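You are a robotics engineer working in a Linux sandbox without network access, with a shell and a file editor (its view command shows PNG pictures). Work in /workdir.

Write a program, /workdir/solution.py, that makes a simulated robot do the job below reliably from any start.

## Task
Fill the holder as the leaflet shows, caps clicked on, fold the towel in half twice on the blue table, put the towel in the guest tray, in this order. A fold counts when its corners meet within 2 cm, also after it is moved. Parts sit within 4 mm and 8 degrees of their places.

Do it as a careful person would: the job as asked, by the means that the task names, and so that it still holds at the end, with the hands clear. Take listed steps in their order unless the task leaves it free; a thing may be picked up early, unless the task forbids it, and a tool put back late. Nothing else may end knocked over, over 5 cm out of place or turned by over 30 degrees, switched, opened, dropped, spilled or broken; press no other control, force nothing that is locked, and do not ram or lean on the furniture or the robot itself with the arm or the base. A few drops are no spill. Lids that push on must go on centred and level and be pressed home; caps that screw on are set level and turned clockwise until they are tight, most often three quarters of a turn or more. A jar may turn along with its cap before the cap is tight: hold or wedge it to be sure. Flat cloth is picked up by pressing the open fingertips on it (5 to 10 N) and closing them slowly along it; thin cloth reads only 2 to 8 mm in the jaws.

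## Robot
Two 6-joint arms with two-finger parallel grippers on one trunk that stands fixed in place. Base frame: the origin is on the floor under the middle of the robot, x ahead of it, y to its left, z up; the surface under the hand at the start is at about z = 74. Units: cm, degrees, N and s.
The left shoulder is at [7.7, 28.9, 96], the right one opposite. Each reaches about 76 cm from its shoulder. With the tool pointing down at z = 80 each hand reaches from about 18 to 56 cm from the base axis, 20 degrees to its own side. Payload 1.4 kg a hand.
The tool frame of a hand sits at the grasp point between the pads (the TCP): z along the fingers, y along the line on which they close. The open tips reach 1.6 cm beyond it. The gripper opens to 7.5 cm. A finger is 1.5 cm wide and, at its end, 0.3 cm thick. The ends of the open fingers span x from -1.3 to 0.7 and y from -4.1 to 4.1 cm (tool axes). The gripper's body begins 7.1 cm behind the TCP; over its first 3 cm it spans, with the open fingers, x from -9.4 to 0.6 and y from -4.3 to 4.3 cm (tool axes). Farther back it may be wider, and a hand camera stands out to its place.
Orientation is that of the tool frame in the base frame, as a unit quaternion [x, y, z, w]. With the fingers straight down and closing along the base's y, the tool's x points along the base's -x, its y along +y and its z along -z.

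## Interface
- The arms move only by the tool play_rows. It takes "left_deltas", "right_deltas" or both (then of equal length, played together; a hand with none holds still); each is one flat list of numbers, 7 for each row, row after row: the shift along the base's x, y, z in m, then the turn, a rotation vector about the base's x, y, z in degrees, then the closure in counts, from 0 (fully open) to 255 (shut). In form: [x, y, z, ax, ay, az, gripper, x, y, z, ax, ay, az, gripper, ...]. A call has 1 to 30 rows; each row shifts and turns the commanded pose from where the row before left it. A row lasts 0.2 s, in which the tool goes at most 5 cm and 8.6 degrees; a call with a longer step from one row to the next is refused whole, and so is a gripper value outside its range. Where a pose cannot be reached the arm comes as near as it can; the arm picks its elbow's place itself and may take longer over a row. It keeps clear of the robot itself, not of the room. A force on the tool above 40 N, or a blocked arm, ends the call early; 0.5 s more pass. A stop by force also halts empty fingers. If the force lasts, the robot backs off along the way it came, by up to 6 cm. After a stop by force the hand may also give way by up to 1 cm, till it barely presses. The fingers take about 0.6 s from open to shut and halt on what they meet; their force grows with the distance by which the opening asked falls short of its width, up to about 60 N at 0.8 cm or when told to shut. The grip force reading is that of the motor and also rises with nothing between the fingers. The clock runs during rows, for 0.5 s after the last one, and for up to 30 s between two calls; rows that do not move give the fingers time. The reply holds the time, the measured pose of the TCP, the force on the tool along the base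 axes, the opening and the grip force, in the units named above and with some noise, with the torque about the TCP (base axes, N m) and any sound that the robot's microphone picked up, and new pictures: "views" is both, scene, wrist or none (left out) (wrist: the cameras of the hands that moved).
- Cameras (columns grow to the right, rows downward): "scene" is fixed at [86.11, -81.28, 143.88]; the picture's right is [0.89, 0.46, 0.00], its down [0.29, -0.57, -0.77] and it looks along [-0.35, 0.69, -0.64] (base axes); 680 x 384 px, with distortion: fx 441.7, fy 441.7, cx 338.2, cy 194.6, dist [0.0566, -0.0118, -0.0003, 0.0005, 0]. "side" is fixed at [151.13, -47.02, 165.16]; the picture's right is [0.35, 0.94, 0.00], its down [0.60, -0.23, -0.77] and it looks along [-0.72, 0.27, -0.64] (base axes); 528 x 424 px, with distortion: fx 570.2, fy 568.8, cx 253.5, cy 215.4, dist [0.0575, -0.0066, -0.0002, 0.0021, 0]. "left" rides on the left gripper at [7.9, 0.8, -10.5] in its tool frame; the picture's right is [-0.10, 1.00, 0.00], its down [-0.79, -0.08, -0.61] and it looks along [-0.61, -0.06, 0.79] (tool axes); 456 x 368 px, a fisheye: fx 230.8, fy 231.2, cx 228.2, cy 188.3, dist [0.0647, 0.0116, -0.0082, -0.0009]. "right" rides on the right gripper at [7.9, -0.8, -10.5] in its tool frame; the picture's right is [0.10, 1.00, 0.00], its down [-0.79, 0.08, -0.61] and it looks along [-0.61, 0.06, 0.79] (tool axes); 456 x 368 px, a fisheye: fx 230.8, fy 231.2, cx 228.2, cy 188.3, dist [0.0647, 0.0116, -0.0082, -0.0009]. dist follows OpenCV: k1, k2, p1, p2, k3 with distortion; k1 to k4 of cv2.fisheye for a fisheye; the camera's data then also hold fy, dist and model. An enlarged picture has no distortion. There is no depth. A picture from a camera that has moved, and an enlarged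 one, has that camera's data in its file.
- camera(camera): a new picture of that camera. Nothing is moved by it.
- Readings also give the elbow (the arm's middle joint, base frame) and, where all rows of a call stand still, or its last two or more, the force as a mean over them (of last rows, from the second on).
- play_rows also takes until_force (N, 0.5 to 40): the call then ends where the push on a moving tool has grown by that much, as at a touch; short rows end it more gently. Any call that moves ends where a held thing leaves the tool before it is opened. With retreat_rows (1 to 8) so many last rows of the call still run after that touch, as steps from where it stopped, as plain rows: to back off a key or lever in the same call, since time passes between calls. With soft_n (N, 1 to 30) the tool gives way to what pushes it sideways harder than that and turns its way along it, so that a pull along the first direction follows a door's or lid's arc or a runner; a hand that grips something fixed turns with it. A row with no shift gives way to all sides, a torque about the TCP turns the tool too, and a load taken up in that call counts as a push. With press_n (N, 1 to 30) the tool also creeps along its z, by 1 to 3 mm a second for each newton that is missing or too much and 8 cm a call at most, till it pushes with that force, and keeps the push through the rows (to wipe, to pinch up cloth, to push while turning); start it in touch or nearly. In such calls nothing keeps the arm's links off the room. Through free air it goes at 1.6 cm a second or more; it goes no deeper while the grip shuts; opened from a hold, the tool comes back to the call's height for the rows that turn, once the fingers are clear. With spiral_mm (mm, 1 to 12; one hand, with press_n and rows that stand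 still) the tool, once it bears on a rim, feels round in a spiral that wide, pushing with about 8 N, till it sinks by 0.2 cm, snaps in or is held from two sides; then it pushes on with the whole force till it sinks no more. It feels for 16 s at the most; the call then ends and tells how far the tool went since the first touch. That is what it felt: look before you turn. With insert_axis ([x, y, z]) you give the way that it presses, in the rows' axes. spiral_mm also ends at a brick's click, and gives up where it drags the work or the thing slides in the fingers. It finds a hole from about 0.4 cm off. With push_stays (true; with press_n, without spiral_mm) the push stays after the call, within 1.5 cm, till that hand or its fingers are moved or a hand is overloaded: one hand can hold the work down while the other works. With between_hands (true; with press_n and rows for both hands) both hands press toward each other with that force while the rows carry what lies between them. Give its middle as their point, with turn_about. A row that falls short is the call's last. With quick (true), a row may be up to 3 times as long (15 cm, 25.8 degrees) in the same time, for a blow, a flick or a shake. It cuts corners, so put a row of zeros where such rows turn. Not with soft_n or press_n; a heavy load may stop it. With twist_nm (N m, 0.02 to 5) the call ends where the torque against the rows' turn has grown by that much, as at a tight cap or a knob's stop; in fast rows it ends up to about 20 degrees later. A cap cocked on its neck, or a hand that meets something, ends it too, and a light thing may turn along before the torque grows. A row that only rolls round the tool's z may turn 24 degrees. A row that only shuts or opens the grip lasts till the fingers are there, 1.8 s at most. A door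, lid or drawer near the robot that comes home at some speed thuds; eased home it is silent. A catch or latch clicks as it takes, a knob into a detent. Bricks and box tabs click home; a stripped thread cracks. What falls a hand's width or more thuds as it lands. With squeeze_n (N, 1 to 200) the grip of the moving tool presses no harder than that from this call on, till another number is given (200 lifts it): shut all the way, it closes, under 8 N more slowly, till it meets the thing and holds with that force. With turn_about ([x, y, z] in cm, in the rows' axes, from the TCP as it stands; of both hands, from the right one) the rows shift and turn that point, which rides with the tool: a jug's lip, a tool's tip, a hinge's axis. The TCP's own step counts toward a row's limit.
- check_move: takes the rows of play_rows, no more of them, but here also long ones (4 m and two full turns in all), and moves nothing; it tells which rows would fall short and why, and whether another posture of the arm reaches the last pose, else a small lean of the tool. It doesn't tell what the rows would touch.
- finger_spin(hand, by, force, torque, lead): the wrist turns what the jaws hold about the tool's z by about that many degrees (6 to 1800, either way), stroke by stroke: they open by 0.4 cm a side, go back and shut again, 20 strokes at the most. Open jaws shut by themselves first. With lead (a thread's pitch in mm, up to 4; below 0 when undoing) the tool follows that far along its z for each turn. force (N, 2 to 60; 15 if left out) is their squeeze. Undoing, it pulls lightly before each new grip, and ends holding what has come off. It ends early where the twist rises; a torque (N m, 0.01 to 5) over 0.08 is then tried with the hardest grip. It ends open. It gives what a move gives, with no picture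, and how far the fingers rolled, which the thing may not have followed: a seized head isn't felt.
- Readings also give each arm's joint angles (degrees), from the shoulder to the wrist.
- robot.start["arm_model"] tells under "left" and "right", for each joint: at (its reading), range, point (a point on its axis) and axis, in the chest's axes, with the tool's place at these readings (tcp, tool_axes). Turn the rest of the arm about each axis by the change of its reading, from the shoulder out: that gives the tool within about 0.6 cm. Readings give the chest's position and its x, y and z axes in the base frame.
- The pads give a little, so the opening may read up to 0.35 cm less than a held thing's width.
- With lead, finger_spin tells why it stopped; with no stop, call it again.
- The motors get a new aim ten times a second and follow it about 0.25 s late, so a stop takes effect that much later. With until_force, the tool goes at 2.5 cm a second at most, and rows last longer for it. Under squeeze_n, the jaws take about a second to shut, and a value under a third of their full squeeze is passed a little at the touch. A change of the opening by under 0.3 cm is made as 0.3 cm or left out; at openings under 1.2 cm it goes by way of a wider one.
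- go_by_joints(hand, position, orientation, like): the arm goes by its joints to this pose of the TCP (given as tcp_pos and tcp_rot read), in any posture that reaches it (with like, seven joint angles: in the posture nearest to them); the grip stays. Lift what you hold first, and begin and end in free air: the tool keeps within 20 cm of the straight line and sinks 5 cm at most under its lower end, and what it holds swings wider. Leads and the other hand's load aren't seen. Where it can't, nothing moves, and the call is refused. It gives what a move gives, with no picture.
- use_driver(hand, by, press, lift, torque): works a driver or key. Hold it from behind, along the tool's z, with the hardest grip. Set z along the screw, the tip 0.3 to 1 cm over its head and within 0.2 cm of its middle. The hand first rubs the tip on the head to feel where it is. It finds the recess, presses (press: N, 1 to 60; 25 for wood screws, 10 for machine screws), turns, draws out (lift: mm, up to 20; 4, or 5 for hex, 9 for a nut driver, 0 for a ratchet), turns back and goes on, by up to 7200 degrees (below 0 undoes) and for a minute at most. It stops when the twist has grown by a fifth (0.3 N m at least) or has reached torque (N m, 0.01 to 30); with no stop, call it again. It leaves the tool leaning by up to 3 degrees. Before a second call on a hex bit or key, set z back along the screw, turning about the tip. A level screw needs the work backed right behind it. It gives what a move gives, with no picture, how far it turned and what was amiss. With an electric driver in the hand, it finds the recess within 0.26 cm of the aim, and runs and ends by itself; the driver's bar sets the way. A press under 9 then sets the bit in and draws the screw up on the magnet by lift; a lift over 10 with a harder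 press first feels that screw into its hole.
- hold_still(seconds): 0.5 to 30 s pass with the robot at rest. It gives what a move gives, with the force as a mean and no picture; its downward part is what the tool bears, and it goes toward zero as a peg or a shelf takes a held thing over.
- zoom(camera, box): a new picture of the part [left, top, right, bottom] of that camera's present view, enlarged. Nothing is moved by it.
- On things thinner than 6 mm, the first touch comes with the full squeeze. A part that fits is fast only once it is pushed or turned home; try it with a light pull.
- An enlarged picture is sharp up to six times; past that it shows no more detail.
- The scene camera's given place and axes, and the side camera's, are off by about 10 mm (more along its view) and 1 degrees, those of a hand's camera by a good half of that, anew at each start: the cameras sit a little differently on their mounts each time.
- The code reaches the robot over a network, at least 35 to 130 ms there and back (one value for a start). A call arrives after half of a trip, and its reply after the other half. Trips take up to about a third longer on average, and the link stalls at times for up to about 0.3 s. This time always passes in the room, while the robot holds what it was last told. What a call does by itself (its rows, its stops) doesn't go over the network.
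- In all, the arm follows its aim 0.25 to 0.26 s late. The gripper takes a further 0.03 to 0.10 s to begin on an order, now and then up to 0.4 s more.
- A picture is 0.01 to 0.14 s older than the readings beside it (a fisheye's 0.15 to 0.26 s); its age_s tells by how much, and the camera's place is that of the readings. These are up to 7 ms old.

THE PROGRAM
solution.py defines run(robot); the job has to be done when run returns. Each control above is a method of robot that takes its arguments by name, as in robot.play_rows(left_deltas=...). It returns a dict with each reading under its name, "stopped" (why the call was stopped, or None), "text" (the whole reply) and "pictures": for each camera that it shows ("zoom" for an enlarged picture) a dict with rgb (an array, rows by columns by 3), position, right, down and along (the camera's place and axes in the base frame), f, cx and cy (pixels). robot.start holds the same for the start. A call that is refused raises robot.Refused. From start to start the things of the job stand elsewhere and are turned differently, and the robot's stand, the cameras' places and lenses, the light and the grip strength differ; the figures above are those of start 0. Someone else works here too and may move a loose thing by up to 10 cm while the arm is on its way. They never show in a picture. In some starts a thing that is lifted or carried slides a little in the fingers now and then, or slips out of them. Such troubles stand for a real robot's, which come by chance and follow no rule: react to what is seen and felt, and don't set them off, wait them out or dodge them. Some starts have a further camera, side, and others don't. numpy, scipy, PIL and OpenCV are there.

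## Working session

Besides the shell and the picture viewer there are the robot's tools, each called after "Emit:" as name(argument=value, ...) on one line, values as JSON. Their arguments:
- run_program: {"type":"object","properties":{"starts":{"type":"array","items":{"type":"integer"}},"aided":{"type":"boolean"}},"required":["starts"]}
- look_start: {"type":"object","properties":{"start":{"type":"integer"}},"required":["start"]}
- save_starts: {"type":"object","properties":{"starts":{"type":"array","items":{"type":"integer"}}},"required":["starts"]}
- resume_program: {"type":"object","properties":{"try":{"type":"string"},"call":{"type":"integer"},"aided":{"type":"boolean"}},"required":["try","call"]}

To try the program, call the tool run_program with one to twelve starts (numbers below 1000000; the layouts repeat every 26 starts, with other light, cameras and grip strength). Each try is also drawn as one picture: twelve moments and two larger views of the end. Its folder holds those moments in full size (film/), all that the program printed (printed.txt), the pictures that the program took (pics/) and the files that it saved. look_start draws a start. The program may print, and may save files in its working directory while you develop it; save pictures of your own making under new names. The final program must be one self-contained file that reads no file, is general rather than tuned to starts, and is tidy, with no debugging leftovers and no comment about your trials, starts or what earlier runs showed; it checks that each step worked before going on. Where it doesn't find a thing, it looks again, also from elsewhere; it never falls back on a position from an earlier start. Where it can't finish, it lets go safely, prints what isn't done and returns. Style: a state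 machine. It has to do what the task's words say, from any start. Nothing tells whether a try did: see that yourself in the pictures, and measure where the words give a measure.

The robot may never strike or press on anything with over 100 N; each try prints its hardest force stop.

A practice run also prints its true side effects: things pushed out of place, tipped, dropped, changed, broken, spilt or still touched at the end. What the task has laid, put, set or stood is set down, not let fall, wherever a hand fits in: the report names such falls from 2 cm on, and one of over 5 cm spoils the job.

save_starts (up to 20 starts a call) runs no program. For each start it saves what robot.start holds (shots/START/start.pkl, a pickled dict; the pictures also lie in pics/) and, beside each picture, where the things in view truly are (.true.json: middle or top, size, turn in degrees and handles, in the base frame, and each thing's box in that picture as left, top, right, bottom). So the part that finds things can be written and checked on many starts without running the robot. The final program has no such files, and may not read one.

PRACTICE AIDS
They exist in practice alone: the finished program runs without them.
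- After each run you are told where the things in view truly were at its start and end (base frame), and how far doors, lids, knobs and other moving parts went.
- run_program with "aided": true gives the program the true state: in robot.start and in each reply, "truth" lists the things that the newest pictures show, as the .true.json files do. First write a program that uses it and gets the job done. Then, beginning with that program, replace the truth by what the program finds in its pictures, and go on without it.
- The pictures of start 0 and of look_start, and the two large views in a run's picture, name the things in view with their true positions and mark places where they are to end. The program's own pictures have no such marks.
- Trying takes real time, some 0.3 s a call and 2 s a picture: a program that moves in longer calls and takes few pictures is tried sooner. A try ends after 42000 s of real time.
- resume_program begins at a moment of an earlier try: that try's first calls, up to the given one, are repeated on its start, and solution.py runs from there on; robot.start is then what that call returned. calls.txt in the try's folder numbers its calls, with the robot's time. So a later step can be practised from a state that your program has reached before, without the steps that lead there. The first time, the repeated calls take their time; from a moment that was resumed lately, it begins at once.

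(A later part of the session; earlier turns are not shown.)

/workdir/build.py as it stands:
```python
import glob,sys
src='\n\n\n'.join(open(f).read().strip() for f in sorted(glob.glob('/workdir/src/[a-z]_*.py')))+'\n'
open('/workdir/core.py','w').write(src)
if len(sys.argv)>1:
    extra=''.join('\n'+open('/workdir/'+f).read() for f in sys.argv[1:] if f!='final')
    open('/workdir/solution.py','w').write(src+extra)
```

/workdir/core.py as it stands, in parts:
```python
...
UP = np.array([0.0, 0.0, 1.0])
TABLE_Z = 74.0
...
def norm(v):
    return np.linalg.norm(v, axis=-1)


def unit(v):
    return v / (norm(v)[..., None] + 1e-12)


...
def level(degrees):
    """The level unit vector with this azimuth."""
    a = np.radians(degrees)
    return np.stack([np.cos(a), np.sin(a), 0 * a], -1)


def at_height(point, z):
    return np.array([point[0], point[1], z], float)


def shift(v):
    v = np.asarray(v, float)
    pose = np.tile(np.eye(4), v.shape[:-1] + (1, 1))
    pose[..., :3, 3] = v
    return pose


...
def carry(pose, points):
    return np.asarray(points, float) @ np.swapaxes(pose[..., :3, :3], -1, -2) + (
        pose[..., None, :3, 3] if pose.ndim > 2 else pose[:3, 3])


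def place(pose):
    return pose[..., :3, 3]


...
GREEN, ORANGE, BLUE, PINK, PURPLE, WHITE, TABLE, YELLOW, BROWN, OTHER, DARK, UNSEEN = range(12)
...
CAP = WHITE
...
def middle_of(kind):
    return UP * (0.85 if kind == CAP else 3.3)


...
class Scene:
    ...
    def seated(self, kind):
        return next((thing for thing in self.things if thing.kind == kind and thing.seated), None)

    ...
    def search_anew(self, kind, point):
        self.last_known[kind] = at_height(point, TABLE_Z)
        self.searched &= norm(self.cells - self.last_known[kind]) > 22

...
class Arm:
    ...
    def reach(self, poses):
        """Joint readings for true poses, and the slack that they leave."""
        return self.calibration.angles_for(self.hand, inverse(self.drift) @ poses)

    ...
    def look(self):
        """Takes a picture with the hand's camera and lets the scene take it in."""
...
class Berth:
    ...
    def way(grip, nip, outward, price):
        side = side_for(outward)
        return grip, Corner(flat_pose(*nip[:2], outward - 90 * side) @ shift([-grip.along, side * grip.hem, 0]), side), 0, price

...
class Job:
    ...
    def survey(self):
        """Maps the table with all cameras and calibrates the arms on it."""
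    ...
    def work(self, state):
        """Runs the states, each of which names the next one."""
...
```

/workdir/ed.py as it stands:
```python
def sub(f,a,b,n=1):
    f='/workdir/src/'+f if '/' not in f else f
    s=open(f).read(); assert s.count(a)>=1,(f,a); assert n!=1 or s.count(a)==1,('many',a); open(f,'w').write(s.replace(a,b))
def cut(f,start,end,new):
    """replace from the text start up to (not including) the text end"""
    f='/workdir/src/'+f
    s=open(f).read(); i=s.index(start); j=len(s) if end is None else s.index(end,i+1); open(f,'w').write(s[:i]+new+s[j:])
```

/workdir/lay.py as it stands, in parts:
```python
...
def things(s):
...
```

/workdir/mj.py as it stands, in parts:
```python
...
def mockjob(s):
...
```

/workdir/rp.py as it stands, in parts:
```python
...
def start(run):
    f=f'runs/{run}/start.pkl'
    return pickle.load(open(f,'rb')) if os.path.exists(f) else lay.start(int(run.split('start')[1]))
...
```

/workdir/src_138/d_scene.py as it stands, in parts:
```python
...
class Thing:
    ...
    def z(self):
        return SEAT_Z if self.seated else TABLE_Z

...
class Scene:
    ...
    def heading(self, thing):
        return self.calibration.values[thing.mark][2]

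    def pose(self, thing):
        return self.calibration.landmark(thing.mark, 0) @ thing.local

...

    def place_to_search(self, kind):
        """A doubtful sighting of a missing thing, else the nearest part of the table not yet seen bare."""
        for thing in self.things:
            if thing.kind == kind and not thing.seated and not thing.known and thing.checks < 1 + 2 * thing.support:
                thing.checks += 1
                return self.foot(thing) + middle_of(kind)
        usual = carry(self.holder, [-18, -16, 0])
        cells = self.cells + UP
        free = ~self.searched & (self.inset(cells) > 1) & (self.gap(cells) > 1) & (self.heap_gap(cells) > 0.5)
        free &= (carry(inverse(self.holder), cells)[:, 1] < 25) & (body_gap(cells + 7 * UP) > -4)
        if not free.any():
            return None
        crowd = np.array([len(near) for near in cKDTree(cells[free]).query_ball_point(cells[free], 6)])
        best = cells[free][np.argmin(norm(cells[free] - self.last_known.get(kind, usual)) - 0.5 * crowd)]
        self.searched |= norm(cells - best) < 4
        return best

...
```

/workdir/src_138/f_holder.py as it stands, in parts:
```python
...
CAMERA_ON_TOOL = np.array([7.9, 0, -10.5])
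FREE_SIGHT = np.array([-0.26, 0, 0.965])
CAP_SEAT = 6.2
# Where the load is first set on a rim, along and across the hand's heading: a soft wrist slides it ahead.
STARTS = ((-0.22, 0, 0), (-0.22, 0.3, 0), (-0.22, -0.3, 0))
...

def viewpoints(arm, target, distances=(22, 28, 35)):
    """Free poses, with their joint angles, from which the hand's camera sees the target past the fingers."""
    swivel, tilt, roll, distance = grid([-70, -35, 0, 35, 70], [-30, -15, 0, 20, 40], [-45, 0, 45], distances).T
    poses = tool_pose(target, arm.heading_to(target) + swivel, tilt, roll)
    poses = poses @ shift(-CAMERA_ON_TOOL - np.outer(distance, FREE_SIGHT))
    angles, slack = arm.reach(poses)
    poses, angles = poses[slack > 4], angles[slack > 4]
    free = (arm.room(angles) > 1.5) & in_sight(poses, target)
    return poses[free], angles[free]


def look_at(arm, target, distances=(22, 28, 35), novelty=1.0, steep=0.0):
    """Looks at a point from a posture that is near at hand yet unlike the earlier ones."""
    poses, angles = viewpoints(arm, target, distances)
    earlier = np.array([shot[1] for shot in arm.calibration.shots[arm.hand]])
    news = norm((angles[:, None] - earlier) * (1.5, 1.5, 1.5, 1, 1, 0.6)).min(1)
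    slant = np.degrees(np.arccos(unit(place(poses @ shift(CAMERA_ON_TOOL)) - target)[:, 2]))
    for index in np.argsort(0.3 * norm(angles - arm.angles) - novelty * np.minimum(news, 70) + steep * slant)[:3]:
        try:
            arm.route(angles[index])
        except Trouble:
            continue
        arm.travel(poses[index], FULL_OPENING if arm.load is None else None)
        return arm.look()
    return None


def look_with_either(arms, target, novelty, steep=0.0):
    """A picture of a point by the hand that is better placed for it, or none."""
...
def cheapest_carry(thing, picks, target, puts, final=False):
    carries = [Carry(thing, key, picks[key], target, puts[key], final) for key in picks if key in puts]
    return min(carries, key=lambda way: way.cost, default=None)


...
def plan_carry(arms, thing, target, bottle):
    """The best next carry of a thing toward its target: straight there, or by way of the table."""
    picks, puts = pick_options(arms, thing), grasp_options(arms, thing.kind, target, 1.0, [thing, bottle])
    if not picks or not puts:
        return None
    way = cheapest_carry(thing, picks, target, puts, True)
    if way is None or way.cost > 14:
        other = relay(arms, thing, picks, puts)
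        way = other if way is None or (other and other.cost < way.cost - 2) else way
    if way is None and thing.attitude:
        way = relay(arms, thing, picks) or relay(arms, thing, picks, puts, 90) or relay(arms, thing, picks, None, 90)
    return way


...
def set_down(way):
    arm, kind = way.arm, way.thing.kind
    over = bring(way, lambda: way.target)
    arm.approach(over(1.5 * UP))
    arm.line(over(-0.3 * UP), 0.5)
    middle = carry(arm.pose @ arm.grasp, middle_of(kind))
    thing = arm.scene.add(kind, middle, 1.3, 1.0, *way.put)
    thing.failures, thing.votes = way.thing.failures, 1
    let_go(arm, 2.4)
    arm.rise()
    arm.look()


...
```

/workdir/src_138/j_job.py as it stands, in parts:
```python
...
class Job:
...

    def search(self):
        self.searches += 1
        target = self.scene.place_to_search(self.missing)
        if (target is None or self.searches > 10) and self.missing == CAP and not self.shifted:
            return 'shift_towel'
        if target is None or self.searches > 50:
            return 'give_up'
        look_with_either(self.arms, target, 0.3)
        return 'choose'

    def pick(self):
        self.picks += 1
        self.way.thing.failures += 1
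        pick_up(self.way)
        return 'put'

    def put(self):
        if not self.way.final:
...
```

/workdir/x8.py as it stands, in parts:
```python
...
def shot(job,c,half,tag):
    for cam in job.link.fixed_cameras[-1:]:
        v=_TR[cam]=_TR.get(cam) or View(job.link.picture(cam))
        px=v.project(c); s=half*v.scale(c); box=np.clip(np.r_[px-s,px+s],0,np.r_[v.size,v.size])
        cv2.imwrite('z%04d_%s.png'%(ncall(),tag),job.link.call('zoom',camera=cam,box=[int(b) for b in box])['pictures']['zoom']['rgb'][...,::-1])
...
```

View /workdir/v/a.png

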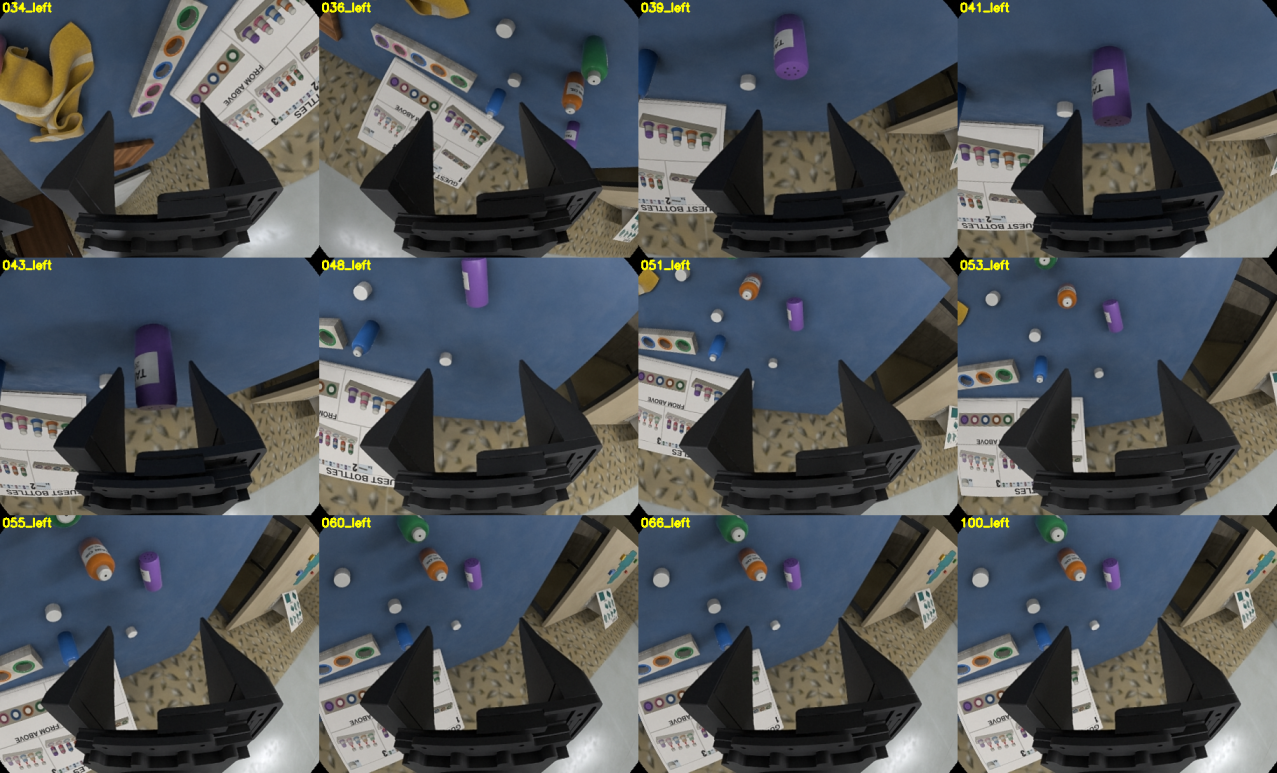

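```bash
cd /workdir && cat src/e_arm.py; grep -n "look_with_either\|look_at(" src/*.py
```

```text
# ---------------------------------------------------------------------------------------------
# Arms: shapes, routes and moves in true (calibrated) poses
# ---------------------------------------------------------------------------------------------

FULL_OPENING = 7.5
CEILING = TABLE_Z + 8.8
ROW_UNITS = np.array([100, 100, 100, 1, 1, 1])
# Degrees by which each joint's command must turn to take up the play that friction leaves.
PLAY = np.array([0.35, 0.7, 0.7, 0.7, 0.6, 0.6])
FELL_SHORT = re.compile(r'(left|right) hand out of reach\D*(\d+).*?short by ([\d.]+) cm and ([\d.]+) degrees')


def hand_balls(opening, side):
    """Balls (x, y, z, radius in tool axes) that fill the fingers, the gripper's body and the camera."""
    balls = [(8.6, 0.75 * side, -12, 1.6)] + [(x, 0, -12.2, 0.8) for x in (0, 2, 4, 6)]
    balls += [(-4.4, 0, z, 3.0) for z in (-11, -14, -17)]
    balls += [(x, y, -7.9, 1.4) for x in (-8.4, -5.8, -3.2, -0.7) for y in (-2.8, 0, 2.8)]
    for z, back in ((1.3, -0.5), (0.4, -1.4), (-0.7, -2.3), (-2, -3.2), (-3.6, -4.6), (-5.4, -8.6)):
        radius = max(0.3, 0.17 + 0.13 * (1.6 - z))
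        for x in np.linspace(0.65 - radius, back + radius, int((0.65 - back) / 1.6) + 2):
            balls += [(x, sign * (opening / 2 + radius), z, radius) for sign in (-1, 1)]
    return np.array(balls, float)


def closure_for(opening):
    return 255 * (1 - opening / FULL_OPENING)


def eased(count):
    """Shares of a way for so many rows, gentle at both ends."""
    share = np.arange(count + 1) / count
    return share + 0.6 * share * (1 - share) * (2 * share - 1)


class Link:
    """The connection to the robot, with its newest readings."""

    def __init__(self, robot):
        self.robot = robot
        self.readings = dict(robot.start)
        self.fixed_cameras = [camera for camera in ('side', 'scene') if camera in robot.start['pictures']]
        self.snaps = 0

    def call(self, control, **arguments):
        try:
            reply = getattr(self.robot, control)(**arguments)
        except self.robot.Refused as refusal:
            raise Trouble(f'{control} was refused: {refusal}') from refusal
        self.readings.update(reply)
        self.snaps += 'snap' in str(reply.get('heard'))
        return reply

    def picture(self, camera):
        return self.call('camera', camera=camera)['pictures'][camera]

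    def play(self, rows, **options):
        """Plays rows for one arm or both, and goes on after one that falls a little short. Gives the last reply."""
        start = shortfall = 0
        while True:
            parts = {arm: np.array(part[start:start + 30], float) for arm, part in rows.items()}
            deltas = {f'{arm.hand}_deltas': part.ravel().tolist() for arm, part in parts.items()}
            reply = self.call('play_rows', **deltas, **options)
            short = {hand: (int(row), float(cm) + float(degrees) / 8)
                     for hand, row, cm, degrees in FELL_SHORT.findall(reply['text'])}
            played = min([30] + [row for row, _ in short.values()])
            for arm, part in parts.items():
                arm.follow(part[:played], reply['stopped'] or '', short.get(arm.hand, (0, 0))[1])
            start, shortfall = start + played, shortfall + sum(amount for _, amount in short.values())
            if shortfall > 3 and not reply['stopped']:
                return {**reply, 'stopped': 'the way is out of reach'}
            if reply['stopped'] or start >= max(map(len, rows.values())):
                return reply


class Arm:
    def __init__(self, hand, link, scene):
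        self.hand, self.link, self.scene = hand, link, scene
        self.calibration = scene.calibration
        self.linkage = self.calibration.linkages[hand]
        self.home = tool_pose([20, 50 * self.linkage.side, 100], 55 * self.linkage.side, 15)
        self.closure, self.misses = 0.0, 0
        self.drift = np.eye(4)
        self.command, self.lag, self.sense = self.read_pose, np.zeros(6), np.ones(6)
        self.load = self.grasp = self.other = None

    def reading(self, name):
        return self.link.readings[f'{self.hand}_{name}']

    @property
    def angles(self):
        return self.linkage.angles(self.reading('joint angles'))

    @property
    def gap(self):
        return self.reading('finger_gap')

    @property
    def read_pose(self):
        pose = shift(self.reading('tcp_pos'))
        pose[:3, :3] = Rotation.from_quat(self.reading('tcp_rot')).as_matrix()
        return pose

    @property
    def pose(self):
        """Where the tool truly is."""
        error = self.calibration.true_links(self.hand, self.angles)[6] @ inverse(self.linkage.tool(self.angles))
        return self.drift @ error @ self.read_pose

    def follow(self, rows, stopped, shortfall):
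        """Keeps track of the commanded pose and closure through rows that have been played."""
        way = [self.command]
        for row in rows:
            way += [stepped(way[-1], row[:6] * ROW_UNITS * share) for share in (0.25, 0.5, 0.75, 1)]
        self.command, self.closure = way[-1], rows[-1, 6]
        step = difference(self.command, self.read_pose)
        pressing = norm(step[:3]) + norm(step[3:]) / 8 > shortfall + 1.2
        if "row's line" in stopped:
            self.command = min(way, key=lambda pose: norm(place(pose) - place(self.read_pose)))
        elif stopped or (shortfall and not pressing):
            self.command = self.read_pose

    def catch_up(self):
        """In free air the tool rests near its command; where it does not, the command was misjudged."""
        step = difference(self.command, self.read_pose)
        astray = norm(step[:3]) > 0.9 or norm(step[3:]) > 3
        if astray:
            self.command = self.read_pose
        return astray

    def heading_to(self, point):
        return azimuth(point - self.linkage.base)

    def reach(self, poses):
        """Joint readings for true poses, and the slack that they leave."""
        return self.calibration.angles_for(self.hand, inverse(self.drift) @ poses)

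    def balls(self, angles, opening, loaded=True, as_read=False):
        """Centres and radii of balls that fill the arm, the hand and its load."""
        links = self.linkage.links(angles) if as_read else self.drift @ self.calibration.true_links(self.hand, angles)
        parts = [(1, np.array([[0, 0, 17, 4.8], [0, 0, 26.4, 8]])), (2, grid([0, 8, 16, 24], [0], [5], [3.8])),
                 (3, np.array([[0, 0, 0, 4], [5, 0, -7.4, 3.2]])), (6, hand_balls(opening, self.linkage.side))]
        if loaded and self.load is not None:
            heights = (0.85,) if self.load.kind == CAP else (1.2, 3.5, 5.8)
            parts.append((6, np.c_[carry(self.grasp, np.outer(heights, UP)), np.full(len(heights), 1.7)]))
        centres = np.concatenate([carry(links[..., link, :, :], balls[:, :3]) for link, balls in parts], -2)
        return centres, np.concatenate([balls[:, 3] for _, balls in parts])

    def body_room(self, angles, opening, guard=0.9):
        """Clearance from the robot's body, truly and as the robot's own guard reckons it."""
        centres, radii = self.balls(angles, opening)
        guarded = body_gap(self.balls(angles, opening, as_read=True)[0]) - guard
        between_fingers = body_gap(place(self.linkage.tool(angles))) - 1.2 - guard
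        return np.minimum((np.minimum(body_gap(centres), guarded) - radii).min(-1), between_fingers)

    def room(self, angles):
        """Clearance in transit: above all loose things, and away from the leaflet and the robot."""
        centres, radii = self.balls(angles, self.gap)
        theirs, their_radii = self.other.balls(self.other.angles, self.other.gap)
        theirs, their_radii = theirs[their_radii > 1.3], their_radii[their_radii > 1.3]
        gap = np.minimum(centres[..., 2] - CEILING, self.scene.gap(centres, self.scene.things) - 1)
        gap = np.minimum(gap, (norm(centres[..., None, :] - theirs) - their_radii).min(-1) - 2)
        return np.minimum((gap - radii).min(-1), self.body_room(angles, self.gap))

    def route(self, goal):
        """Joint waypoints from here to the goal angles that keep clear of everything."""
        start, shares = self.angles, np.linspace(0, 1, 13)[:, None]
        needed = min(0.8, *(self.room(np.array([start, goal])) - 0.4))
        if self.room(start + (goal - start) * shares).min() >= needed:
            return [start, goal]
        middle = self.calibration.true_links(self.hand, (start + goal) / 2)[6]
        heading, vias = self.heading_to(place(middle)), []
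        for out, up, tilt in grid([0, -8, 8, -16, 16], [0, 4, 8, 14, 20], [0, 15, 35]):
            via, slack = self.reach(stepped(middle, np.r_[level(heading) * out + UP * up, level(heading - 90) * tilt]))
            if slack > 1:
                vias.append(via)
        for via in sorted(vias, key=lambda via: norm(via - start) + norm(via - goal)):
            if self.room(np.r_[start + (via - start) * shares, via + (goal - via) * shares]).min() >= needed:
                return [start, via, goal]
        raise Trouble(f'the {self.hand} arm has no free route')

    def rows(self, read_poses, opening=None):
        """Rows that lead through these poses (as read); the fingers go to the opening on the way."""
        steps = difference(read_poses[:-1], read_poses[1:]) / ROW_UNITS
        closure = self.closure if opening is None else closure_for(opening)
        return np.c_[steps, np.full(len(steps), closure)]

    @staticmethod
    def row_count(read_poses, speed):
        """How many rows a finely sampled way needs at this speed (cm a row)."""
        steps = difference(read_poses[:-1], read_poses[1:])
        longest = np.maximum(norm(steps[:, :3]) / min(speed, 4.6), norm(steps[:, 3:]) / 8).max()
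        return int(np.ceil(1.32 * longest * len(steps) + 1e-6))

    def play(self, rows, **options):
        """Plays rows; a stop that was not asked for is trouble."""
        reply = self.link.play({self: rows}, **options)
        stopped = reply['stopped'] or ''
        if stopped and ('left the tool' in stopped or 'until_force' not in options):
            raise Trouble(f'the {self.hand} arm stopped: {stopped}')
        return reply

    def travel(self, goal, opening=None):
        """Goes through free air to a pose above the loose things."""
        self.drift = np.eye(4)
        angles, slack = self.reach(goal)
        if slack < -1:
            raise Trouble(f'the {self.hand} arm cannot reach that pose')
        self.lag = np.zeros(6)
        self.catch_up()
        self.pass_through(np.array(self.route(angles)), opening)
        if self.catch_up():
            self.line(goal)

    def pass_through(self, waypoints, opening):
        way = np.r_[0, np.cumsum(norm(np.diff(waypoints, axis=0)) + 1e-6)]
        ahead = difference(self.linkage.tool(waypoints[0]), self.command)

        def poses(shares):
            angles = np.stack([np.interp(shares * way[-1], way, joint) for joint in waypoints.T], -1)
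            return np.array([stepped(pose, ahead * (1 - share)) for pose, share in zip(self.linkage.tool(angles), shares)])

        self.play(self.rows(poses(eased(self.row_count(poses(np.linspace(0, 1, 41)), 4.6))), opening))

    def aim_for(self, goal):
        """The joint angles to command for a true pose, given the lag that friction was seen to leave."""
        angles, slack = self.reach(goal)
        if np.min(slack) < -4:
            raise Trouble(f'the {self.hand} arm cannot reach that pose')
        return angles + self.lag

    def leg(self, start, end, speed):
        return between(start, end, eased(self.row_count(np.array([start, end]), speed)))[1:]

    def line_rows(self, goal, speed=2.5, opening=None):
        poses = self.leg(self.command, self.linkage.tool(self.aim_for(goal)), speed)
        return self.rows(np.concatenate([[self.command], poses]), opening)

    def line(self, goal, speed=2.5, opening=None, **options):
        return self.play(self.line_rows(goal, speed, opening), **options)

    def pass_by(self, goals):
        """Goes through true poses that lie close together, one to a row."""
        return self.play(self.rows(np.concatenate([[self.command], self.linkage.tool(self.aim_for(np.array(goals)))])))

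    def approach(self, goal, speed=2.0):
        """Comes down to a pose with each joint turning its usual way at the end, so that its lag repeats."""
        now, angles = self.linkage.solve(self.command)[0], self.aim_for(goal)
        if not self.lag.any():
            self.sense = np.sign(angles - self.aim_for(raised(goal, 1.0)))
            self.sense[[0, 4, 5]] = 1, -1, 1
        via, end = self.linkage.tool(np.array([angles - self.sense * np.maximum(self.sense * (angles - now), PLAY), angles]))
        self.play(self.rows(np.concatenate([[self.command], self.leg(self.command, via, 2), [via], self.leg(via, end, speed)])))
        if norm(self.miss(goal)) > 1.6:
            raise Trouble(f'something holds the {self.hand} arm back')
        self.lag = angles - self.reach(self.pose)[0]

    def miss(self, goal):
        return place(self.pose) - place(goal)

    def bearing(self, goal, point, force):
        """The command at which the tool, in this true pose, bears down on one of its points with a force."""
        angles = self.aim_for(goal)
        return self.linkage.tool(angles + self.linkage.strain(angles, carry(self.linkage.tool(angles), point), -force * UP))

    def push(self, start, point, forces):
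        """From the command `start`, at which it just touches, the tool bears down on a point with these forces."""
        angles = self.linkage.solve(start)[0]
        strain = self.linkage.strain(angles, carry(start @ inverse(self.pose), point), -UP)
        count = self.row_count(self.linkage.tool(angles + np.outer(np.linspace(*forces, 5), strain)), 1.2)
        poses = self.linkage.tool(angles + np.outer(np.linspace(*forces, count + 1), strain))
        return self.play(self.rows(np.concatenate([[self.command], poses[1:]])))

    def grip(self, opening, rows=1, **options):
        closures = np.linspace(self.closure, closure_for(opening), rows + 1)[1:]
        return self.play(np.c_[np.zeros((rows, 6)), closures], **options)

    def lifted(self, pose, opening, loaded=True):
        """The pose straight above this one at which hand and load are over the loose things."""
        balls = hand_balls(opening, self.linkage.side)
        lowest = (carry(pose, balls[:, :3])[..., 2] - balls[:, 3]).min(-1)
        if loaded and self.load is not None:
            lowest = np.minimum(lowest, place(pose @ self.grasp)[..., 2] - 0.5)
        return raised(pose, np.maximum(CEILING + 1.0 - lowest, 0))

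    def rise(self, speed=2.5):
        """Straight up out of the work, as far as needed and as far as the arm can; but first away from the robot's beam."""
        pose = self.pose
        way = between(pose, self.lifted(pose, self.gap), np.linspace(0, 1, 11))
        way = way[:max(1, np.argmin(np.r_[self.reach(way)[1] > -2, False]))]
        room = self.body_room(self.reach(way)[0], self.gap).min()
        if room < -0.4:
            way = shift((0.5 - room) * unit(place(pose) - place(pose).clip((0, -35, 0), (8, 35, 200)))) @ way
            self.line(way[0], speed)
        if norm(place(way[-1]) - place(pose)) > 0.5:
            self.line(way[-1], speed)

    @property
    def parked(self):
        return norm(self.miss(self.home)) < 4

    def park(self):
        if not self.parked:
            self.rise()
            self.travel(self.home)

    def look(self):
        """Takes a picture with the hand's camera and lets the scene take it in."""
        calibration = self.calibration
        view = self.scene.view(self.hand, self.link.picture(self.hand), self.angles)
        self.drift = np.eye(4)
        if self.gap > FULL_OPENING - 0.05:
            calibration.add_fingertips(view, self.read_pose)
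        covers = [] if self.load is None else hulls_of(view, shape_of(self.load.kind), self.pose @ self.grasp)
        view.seen = self.scene.observe(view, covers)
        calibration.aim(view)
        drift = twist(calibration.values[calibration.blocks[self.hand][calibration.DRIFT]])
        self.drift = view.pose @ drift @ inverse(view.pose)
        return view


def unknown_scene(link):
    """A scene of which nothing is known yet, and the two arms in it."""
    scene = Scene()
    left, right = arms = [Arm(hand, link, scene) for hand in HANDS]
    left.other, right.other = right, left
    return scene, arms


src/f_holder.py:32:def look_at(arm, target, distances=(22, 28, 35), novelty=1.0, steep=0.0):
src/f_holder.py:48:def look_with_either(arms, target, novelty, steep=0.0):
src/f_holder.py:54:            view = look_at(arm, target, (28, 34, 40) if steep else (22, 28, 35), novelty, steep)
src/f_holder.py:192:    views = [] if in_sight(raised(grasp(), 2.0), planned + UP) else [look_at(arm, planned, novelty=0)]
src/g_towel.py:171:            views += look_with_either(arms, target, 0.0, 2.0)
src/g_towel.py:191:    views = look_with_either(arms, place(scene.tray), 0.0, 2.0) + fixed_views(arms[0].link, scene)
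src/j_job.py:30:            views += look_with_either(arms, ahead, 0.3) if scene.holder_mark is None else []
src/j_job.py:39:            views += filter(None, (look_at(arm, target) for target in (targets + [(things + holder) / 2]) * 2))
src/j_job.py:76:        look_with_either(self.arms, target, 0.3)
src/j_job.py:176:        views = [view for kind in (ORANGE, PINK) for view in look_with_either(self.arms, scene.hole(kind) + 4 * UP, 0.5)]
```

```bash
cd /workdir && cat ed.py; cat lint.py | head -40; cat mjall; cat mj.py | head -60; cat tl; cat lw
```

```text
def sub(f,a,b,n=1):
    f='/workdir/src/'+f if '/' not in f else f
    s=open(f).read(); assert s.count(a)>=1,(f,a); assert n!=1 or s.count(a)==1,('many',a); open(f,'w').write(s.replace(a,b))
def cut(f,start,end,new):
    """replace from the text start up to (not including) the text end"""
    f='/workdir/src/'+f
    s=open(f).read(); i=s.index(start); j=len(s) if end is None else s.index(end,i+1); open(f,'w').write(s[:i]+new+s[j:])
import ast,re,collections,builtins
s=open('/workdir/core.py').read(); t=ast.parse(s)
use=collections.Counter(); defs=[]
for n in ast.walk(t):
    if isinstance(n,ast.Name) and isinstance(n.ctx,ast.Load): use[n.id]+=1
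    if isinstance(n,ast.Attribute):
        if isinstance(n.ctx,ast.Load): use[n.attr]+=1
        else: defs.append((n.attr,n.lineno))
    if isinstance(n,ast.Constant) and isinstance(n.value,str): use[n.value]+=1
    if isinstance(n,(ast.FunctionDef,ast.ClassDef)): defs.append((n.name,n.lineno))
    if isinstance(n,ast.alias): defs.append((n.asname or n.name,n.lineno))
for n in t.body:
    if isinstance(n,ast.Assign): defs+=[(x.id,x.lineno) for g in n.targets for x in ast.walk(g) if isinstance(x,ast.Name)]
print('unused',[d for d in defs if not use[d[0]] and d[0] not in('__init__','run')])
for f in ast.walk(t):
    if isinstance(f,ast.FunctionDef):
        L={x.id for x in ast.walk(f) if isinstance(x,ast.Name) and isinstance(x.ctx,ast.Load)}
        S={x.id for x in ast.walk(f) if isinstance(x,ast.Name) and isinstance(x.ctx,ast.Store)}|{a.arg for a in f.args.args}
        if S-L-{'_','self'}: print('unused local',f.name,S-L-{'_','self'})
print('long',[(i+1,len(l)) for i,l in enumerate(s.split('\n')) if len(l)>130], sum(len(l)>120 for l in s.split('\n')))
#!/bin/bash
cd /workdir; python build.py; (python mj.py 0 2 4 6 8 10 12 14 16 18 20 22 24 > /tmp/a.txt & python mj.py 1 3 5 7 9 11 13 15 17 19 21 23 25 > /tmp/b.txt; wait); sort -n /tmp/a.txt /tmp/b.txt
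from rp import *
import time
def mockjob(s):
    class F:
        class Refused(Exception): pass
        start=lay.start(s)
    job=Job(F()); sc=job.scene; T=lay.things(s); t=T['blue table']; W=flat_pose(*t['top'][:2],t['yaw'])
    sc.table=W@shift([0,-35.5,0]); sc.holder_mark=sc.calibration.add_landmark(*carry(W,[0,-1.5,0])[:2],t['yaw'])
    sc.tray=flat_pose(*T['tray']['top'][:2],T['tray']['yaw']); sc.leaflet=W@shift([0,5,0])
    for k in BOTTLES: th=sc.add(k,sc.hole(k),5); th.seated=th.capped=True
    return job,W
if __name__=='__main__':
  for s in map(int,sys.argv[1:]):
    job,W=mockjob(s); arms=job.arms; t0=time.time(); f=lambda F:(place(F)[:2].round(0),'un',carry(inverse(W),place(F))[:2].round(1),round(wrap(azimuth(F[:3,0])-azimuth(W[:3,1]))))
    try: S,d=spreading_site(arms); print(s,"spread",*f(S)[1:],d,end=" ")
    except Trouble as e: print(s,e,end=' | ')
    try:
        F,sd=folding_site(arms); t1=time.time(); cs=Corner.pair(F); c1=[cheapest(hem_course(a,g,(c,FIRST_FOLD)) for g in (1,-1)) for a,c in zip(arms,cs)]; c0=[cheapest(hem_course(a,g,(p,PEEL),(c,FIRST_FOLD)) for g in (1,-1)) for a,p,c in zip(arms,Corner.pair(S),cs)]; print([round(c.cost,1) for c in c0],feasible(c0),end=' '); fl,en=cs[::sd]
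        print('fold',*f(F),sd,[(round(c.cost,1),c.facing) for c in c1],'flip',[round(Course.along(a,5,(fl,SECOND_FOLD)).cost,1) for a in arms],end=' ')
        for a in arms:
            B=Berth(a,-sd); c=Course.along(a,7,(en,LIFT_STACK)).costs+B.costs; k=c.argmin()
            if c[k]<99: co=B.plan(k)[1]; H=carry(co.pose,HANGING_STACK*(1,co.side,1)); m=inverse(job.scene.tray)@co.moved(7.2,-LONG/4).pose; print(a.hand[0],round(c[k],1),TILTS[k],'berth',place(m)[:2].round(1),round(azimuth(m[:3,0])),'room %.1f'%body_gap(H).min(),'leans',[round(np.degrees(np.arcsin(abs(p[2,1])))) for p in B.plan(k)[0]],end=' ')
        print('%.0fs'%(t1-t0))
    except Trouble as e: print(e,[(a.hand[0],sd,round(Berth(a,sd).costs.min(),1)) for a in arms for sd in(1,-1)])
#!/usr/bin/env python3
"""compact towel log: tl RUN [from] [to]"""
import sys,re,glob
a=[int(x) for x in sys.argv[2:]]+[0,9999][len(sys.argv)-2:]
for r in sorted(glob.glob('/workdir/runs/%s*/log.txt'%sys.argv[1]) if '_' not in sys.argv[1] else ['/workdir/runs/%s/log.txt'%sys.argv[1]]):
    print('\n###',r.split('/')[3],end=''); n=0; on=False
    for l in open(r):
        if l[0].isdigit(): n=int(l.split()[0])
        if '== inspect' in l or '== shift_towel' in l or '## view' in l: on=True
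        if not a[0]<=n<=a[1] or not (on or 'Error' in l): continue
        l=re.sub(r' +',' ',l.strip()).replace('left','L').replace('right','R').replace("'",'').replace(', ',',')
        if '## view' in l: print('\n%d'%n,'A'+l.split()[3],'open',l.split('open ')[1].split()[0],end=' ')
        elif '## tips' in l: print('['+' '.join(('%s'%c if float(d)<2 else 'x')+'*'*(float(s)>.68 and float(f)>.25 and float(w)>.6) for c,d,s,f,w in re.findall(r'\((c\d):([\d.]+),([-\d.]+),([\d.]+),([-\d.]+)',l))+']',end=' ')
        elif '## released' in l:
            d=[float(x) for x in re.search(r'd03,12 (\S+) (\S+) 01,23 (\S+) (\S+) 02,13 (\S+) (\S+)',l).groups()]
            if max(d[:2])<5: print('| REL',d[:2] if d[2]>10 else d,end=' ')
        elif 'pinch ##' in l: w=l.split(); print('|',w[2]+w[4],w[7],w[9],end=' ')
        elif '##' in l: print('|',l.replace('## ','').replace('look_at_corner','look').replace('score ','').replace('[ ','[').replace('. ',' '),end=' ')
        elif 'TROUBLE' in l or 'Error' in l: print('|',l[:70],end=' ')
print()
#!/bin/bash
# lw RUN from to [width]
awk -v a=$2 -v b=$3 '$1+0>=a && $1+0>0{p=1} $1+0>b{exit} p{print}' runs/$1/log.txt | grep -v "approach \[" | sed "s/{'squeeze_n.*1\]}//; s/{'press_n.*1\]}//; s/look_with_either>//; s/>pass_through//; s/the commanded.*//" | cut -c1-${4:-190}
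```

```bash
cd /workdir && cat > /tmp/e.py <<'EOF'
import sys; sys.path.insert(0,'/workdir')
from ed import *
sub('f_holder.py','def viewpoints(arm, target, distances=(22, 28, 35)):','def viewpoints(arm, target, distances=NEAR_VIEW):')
sub('f_holder.py',"CAP_SEAT = 6.2\n","CLOSE_VIEW, NEAR_VIEW, WIDE_VIEW = (20, 22, 24, 27), (22, 28, 35), (28, 34, 40)\nCAP_SEAT = 6.2\n")
cut('f_holder.py','def look_at(arm','        try:\n            arm.route','''def look_at(arm, target, novelty=1.0, distances=NEAR_VIEW, axis=None):
    """Looks at a point from a posture that is near at hand yet unlike the earlier ones, and along an axis if given."""
    poses, angles = viewpoints(arm, target, distances)
    earlier = np.array([shot[1] for shot in arm.calibration.shots[arm.hand]])
    news = norm((angles[:, None] - earlier) * (1.5, 1.5, 1.5, 1, 1, 0.6)).min(1)
    sight = unit(place(poses @ shift(CAMERA_ON_TOOL)) - target)
    slant = 0 if axis is None else np.degrees(np.arccos(abs(sight @ axis)))
    for index in np.argsort(0.3 * norm(angles - arm.angles) - novelty * np.minimum(news, 70) + 2 * slant)[:3]:
''')
sub('f_holder.py','def look_with_either(arms, target, novelty, steep=0.0):','def look_with_either(arms, target, novelty, distances=NEAR_VIEW, axis=None):')
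sub('f_holder.py','look_at(arm, target, (28, 34, 40) if steep else (22, 28, 35), novelty, steep)','look_at(arm, target, novelty, distances, axis)')
sub('g_towel.py','look_with_either(arms, target, 0.0, 2.0)','look_with_either(arms, target, 0.0, WIDE_VIEW, UP)')
sub('g_towel.py','look_with_either(arms, place(scene.tray), 0.0, 2.0)','look_with_either(arms, place(scene.tray), 0.0, WIDE_VIEW, UP)')
cut('d_scene.py','    @property\n    def known','    @property\n    def z(','''    @property
    def oriented(self):
        """Whether it is clear which end is which: a fallen cap or shaker must have shown one."""
        return self.votes > 0 or self.attitude != 90 or self.kind not in (CAP, PURPLE)

    @property
    def known(self):
        """Whether it has been seen well enough to be gripped."""
        return self.support > 1.2 and (self.oriented or self.checks >= 4)

''')
cut('d_scene.py','    def place_to_search','        usual = carry','''    def doubtful(self, kind):
        """A sighting of a missing thing that is worth another look."""
        return next((thing for thing in self.things if thing.kind == kind and not thing.seated and not thing.known
                     and thing.checks < 2 + 2 * thing.support), None)

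    def place_to_search(self, kind):
        """The nearest part of the table that has not yet been seen bare."""
''')
cut('j_job.py','    def search(self):','    def pick(self):','''    def search(self):
        """Takes another look at a doubtful sighting, lengthwise if the thing lies, or else at unseen table."""
        scene, thing = self.scene, self.scene.doubtful(self.missing)
        self.searches += 1
        target = carry(scene.pose(thing), middle_of(thing.kind)) if thing else scene.place_to_search(self.missing)
        if (target is None or self.searches > 10) and self.missing == CAP and not self.shifted:
            return 'shift_towel'
        if target is None or self.searches > 50:
            return 'give_up'
        if thing:
            thing.checks += 1
        end_unclear = thing and not thing.oriented
        if not (end_unclear and look_with_either(self.arms, target, 1.0, CLOSE_VIEW, level(scene.heading(thing)))):
            look_with_either(self.arms, target, 0.3)
        return 'choose'

''')
sub('f_holder.py','''    way = cheapest_carry(thing, picks, target, puts, True)
    if way is None or''','''    way = cheapest_carry(thing, picks, target, puts, True) if thing.oriented else None
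    if way is None or''')
sub('f_holder.py','thing.failures, thing.votes = way.thing.failures, 1','thing.failures, thing.votes = way.thing.failures, int(way.thing.oriented)')
EOF
python /tmp/e.py; python build.py; python lint.py; grep -n "searches" src/*.py; cat lay.py | head -30
```

```text
unused []
long [] 46
src/j_job.py:14:        self.troubles = self.searches = self.picks = self.folds = self.refolds = self.tries = 0
src/j_job.py:72:        self.searches += 1
src/j_job.py:74:        if (target is None or self.searches > 10) and self.missing == CAP and not self.shifted:
src/j_job.py:76:        if target is None or self.searches > 50:
import json,glob,pickle,numpy as np
def things(s):
    out={}
    caps=[]
    for f in glob.glob(f'shots/{s}/pics/*.true.json'):
        for t in json.load(open(f))['things']:
            if t['name']=='bottle cap':
                if not any(np.allclose(t['centre'],c['centre']) for c in caps): caps.append(t)
            else: out[t['name']]=t
    out['caps']=caps
    return out
def start(s): return pickle.load(open(f'shots/{s}/start.pkl','rb'))
```

```bash
cd /workdir && cat > /tmp/e.py <<'EOF'
import sys; sys.path.insert(0,'/workdir')
from ed import *
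sub('j_job.py','''        self.picks += 1
        self.way.thing''','''        self.picks, self.searches = self.picks + 1, 0
        self.way.thing''')
EOF
python /tmp/e.py; python build.py; cat > q44.py <<'EOF'
from mj import *
for s in map(int,sys.argv[1:]):
    job,W=mockjob(s); arms=job.arms; sc=job.scene; sc.things=[]
    for a in arms:
        ang=a.reach(a.home)[0]
        a.__class__=type('A',(Arm,),{'angles':property(lambda self,ang=ang:ang)})
    T=lay.things(s); P=[t['centre'] for k,t in T.items() if k!='caps' and 'centre' in t and ('bottle' in k or 'talc' in k)]+[c['centre'] for c in T['caps']]
    print('layout',s)
    for p in P:
        tg=at_height(np.array(p),TABLE_Z+1.6); row=[]
        V=[viewpoints(a,tg,CLOSE_VIEW)[0] for a in sorted(arms,key=lambda arm: abs(norm(tg[:2]-arm.linkage.base[:2])-25))]
        for v in V:
            if not len(v): row.append('-'); continue
            e=place(v@shift(CAMERA_ON_TOOL))-tg
            row.append([round(float((abs(unit(e)@level(h))*231/norm(e)).max()),1) for h in range(0,180,30)])
        print(tg[:2],row)
EOF
python q44.py 23 0 8
```

```text
layout 23
[32.4 33. ] [[6.5, 6.9, 7.6, 7.7, 7.9, 7.0], [4.0, 6.3, 7.8, 7.3, 6.7, 5.6]]
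[39.1 36.2] [[7.8, 7.6, 7.6, 7.8, 7.9, 7.9], '-']
[55.9 29.2] [[7.9, 7.9, 7.8, 7.5, 7.8, 7.9], '-']
[30.3 14. ] [[6.2, 7.0, 7.6, 7.7, 7.8, 6.2], [6.5, 7.0, 7.9, 7.9, 7.7, 7.5]]
[49.4 47.9] [[7.7, 7.8, 7.9, 7.9, 7.7, 7.5], '-']
[57.5  8. ] [[7.7, 7.5, 5.5, 6.7, 7.9, 7.8], [7.9, 7.8, 7.7, 7.5, 5.5, 6.7]]
[29.4 45.1] [[7.9, 6.7, 7.8, 7.7, 7.5, 7.8], '-']
[61.4 44.2] [[7.6, 7.6, 7.8, 6.0, 6.1, 7.8], '-']
[39.  21.9] [[7.7, 7.8, 7.9, 7.9, 7.7, 7.6], [7.3, 7.8, 7.9, 7.9, 7.0, 5.2]]
[48.2 29. ] [[7.9, 7.9, 7.8, 7.5, 7.7, 7.8], [5.1, 6.6, 6.6, 6.2, 4.1, 2.2]]
layout 0
[22.2  4.5] [[4.8, 7.3, 7.8, 6.6, 6.3, 5.1], [5.6, 5.0, 6.1, 7.8, 7.6, 7.6]]
[37.7 16. ] [[7.2, 7.6, 7.7, 7.9, 7.9, 7.9], [7.4, 7.8, 7.9, 7.9, 6.9, 5.4]]
[39.8 27.1] [[7.9, 7.9, 7.9, 7.6, 7.6, 7.8], [6.6, 7.0, 7.9, 7.0, 6.6, 5.1]]
[32.6 -6.4] [[7.0, 7.7, 7.6, 7.7, 7.8, 7.9], [7.6, 7.7, 7.9, 7.9, 7.9, 7.7]]
[45.  12.4] [[7.8, 7.6, 7.7, 7.9, 7.9, 7.9], [7.7, 7.5, 7.7, 7.8, 6.3, 5.9]]
[63.3  3.9] [[7.8, 7.4, 5.4, 6.8, 7.9, 7.9], [7.0, 7.9, 7.0, 6.6, 5.1, 6.6]]
[21.5 10.8] [[4.1, 6.9, 7.9, 6.8, 5.1, 4.2], [6.0, 4.9, 5.8, 7.7, 7.6, 7.8]]
[32.  6.] [[7.0, 7.9, 7.8, 7.7, 7.5, 6.8], [7.6, 7.8, 7.9, 7.9, 7.9, 7.7]]
[32.2 20.5] [[6.8, 7.4, 7.8, 7.9, 7.9, 7.2], [7.0, 7.9, 7.9, 7.8, 7.3, 5.2]]
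[46.5  3.4] [[7.9, 7.8, 7.6, 7.7, 7.8, 7.9], [7.9, 7.8, 7.6, 7.6, 7.8, 7.9]]
layout 8
[69.6 21.6] [[7.8, 7.9, 6.7, 5.6, 7.5, 7.7], '-']
[47.2 11.8] [[7.7, 7.6, 7.7, 7.9, 7.9, 7.9], [7.8, 7.6, 7.6, 7.8, 6.1, 6.0]]
[44.  19.3] [[7.6, 7.8, 7.9, 7.9, 7.8, 7.7], [7.5, 7.7, 7.8, 7.9, 6.7, 5.6]]
[50.2 25.9] [[7.9, 7.9, 7.9, 7.6, 7.6, 7.8], [5.3, 6.6, 6.9, 6.1, 3.9, 2.5]]
[56.4 20.4] [[7.8, 7.9, 7.9, 7.8, 7.7, 7.6], [5.7, 6.8, 6.8, 5.7, 3.2, 3.2]]
[ 53.4 -13.8] [[7.6, 7.7, 7.9, 6.4, 7.8, 7.7], [7.8, 6.2, 5.9, 7.7, 7.5, 7.7]]
[64.5  2.7] [[7.8, 7.4, 5.4, 6.8, 7.9, 7.9], [6.9, 7.9, 6.8, 6.6, 5.1, 6.6]]
[60.3  9.2] [[7.7, 7.6, 5.7, 6.5, 7.9, 7.8], [6.5, 7.9, 7.2, 6.7, 5.5, 6.4]]
[55.   0.1] [[7.9, 7.1, 5.1, 7.2, 7.8, 7.9], [7.9, 7.9, 7.8, 7.2, 5.1, 7.1]]
[70.8  1.9] [[6.6, 6.7, 5.5, 6.4, 6.6, 7.0], [6.5, 6.6, 6.3, 4.3, 2.0, 4.9]]
```

```bash
cd /workdir && sed -i 's/(20, 22, 24, 27), (22, 28, 35)/(22, 24, 27), (22, 28, 35)/' src/f_holder.py && cat > x10.py <<'EOF'
def main(robot):
    robot.start.setdefault('pictures',{})
    job=Job(robot); job.link.fixed_cameras=['side','scene']; _TR['n0']=39
    job.survey(); job.scene.search_anew(PURPLE,np.array([49,47,74.]))
    old=Job.choose
    Job.choose=lambda s:'give_up' if s.scene.seated(PURPLE) else old(s)
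    job.work('choose')
EOF
python build.py dev.py x10.py; sed -n 34,42p runs/138_start309/calls.txt
```

```text
34 51.9 s camera
35 53.8 s play_rows
36 53.9 s camera
37 55.6 s play_rows
38 57.5 s play_rows
39 58.8 s play_rows
40 58.9 s camera
41 60.6 s play_rows
42 60.7 s camera
```

Emit:
resume_program(try="138_start309", call=39, aided=true)

```text
start 309: the program ran to its end; ended at 223 s after 101 calls; force stops 0; side effects: none; picture: runs/139_start309/film.png
truly, at the start (base frame, cm): mini shampoo bottle middle [32.4, 33.0, 77.6], turned 179.0 degrees; mini hair oil bottle middle [39.1, 36.2, 77.6], turned -83.0 degrees; mini body wash bottle middle [55.9, 29.2, 77.6], turned 79.0 degrees; mini lotion bottle middle [30.3, 14.0, 77.6], turned -5.0 degrees; talc shaker middle [49.4, 47.9, 77.3], turned -7.0 degrees; bottle cap middle [29.4, 45.1, 74.8], turned 132.0 degrees; bottle cap middle [61.4, 44.2, 74.8], turned -119.0 degrees; bottle cap middle [39.0, 21.9, 74.8], turned -24.0 degrees; bottle cap middle [48.2, 29.0, 74.8], turned 142.0 degrees; towel middle [36.0, 3.6, 76.3], its own corners [[34.2, 12.9, 74.3], [32.3, -0.4, 74.3], [30.6, -5.0, 76.2], [40.2, 15.9, 74.3]], 23% lying open; blue table top [59.0, 8.0, 74.0], turned -90.0 degrees; tray top [54.6, -32.6, 74.5], turned -109.0 degrees; bottle holder middle [57.5, 8.0, 75.2], turned -90.0 degrees
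truly, at the end (base frame, cm): mini shampoo bottle middle [32.4, 33.0, 77.6], turned 179.0 degrees; mini hair oil bottle middle [39.1, 36.2, 77.6], turned -83.0 degrees; mini body wash bottle middle [55.9, 29.2, 77.6], turned 79.0 degrees; mini lotion bottle middle [57.5, 2.3, 78.4], turned 15.0 degrees; talc shaker middle [57.6, -3.2, 78.1], turned -116.0 degrees; bottle cap middle [29.4, 45.1, 74.8], turned 132.0 degrees; bottle cap middle [61.4, 44.2, 74.8], turned -119.0 degrees; bottle cap middle [39.0, 21.9, 74.8], turned -24.0 degrees; bottle cap middle [48.2, 29.0, 74.8], turned 142.0 degrees; towel middle [36.0, 3.6, 76.2], its own corners [[33.8, 13.5, 74.3], [32.3, -0.4, 74.3], [30.6, -5.0, 76.2], [40.2, 15.9, 74.3]], 24% lying open; blue table top [59.0, 8.0, 74.0], turned -90.0 degrees; tray top [54.6, -32.6, 74.5], turned -109.0 degrees
Not done: the shampoo is not in the holder.
Not done: the shampoo has no cap on.
Not done: the hair oil is not in the holder.
Not done: the hair oil has no cap on.
Not done: the body wash is not in the holder.
Not done: the body wash has no cap on.
Not done: the lotion has no cap on.
Not done: the towel does not lie neatly folded in the tray.
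```

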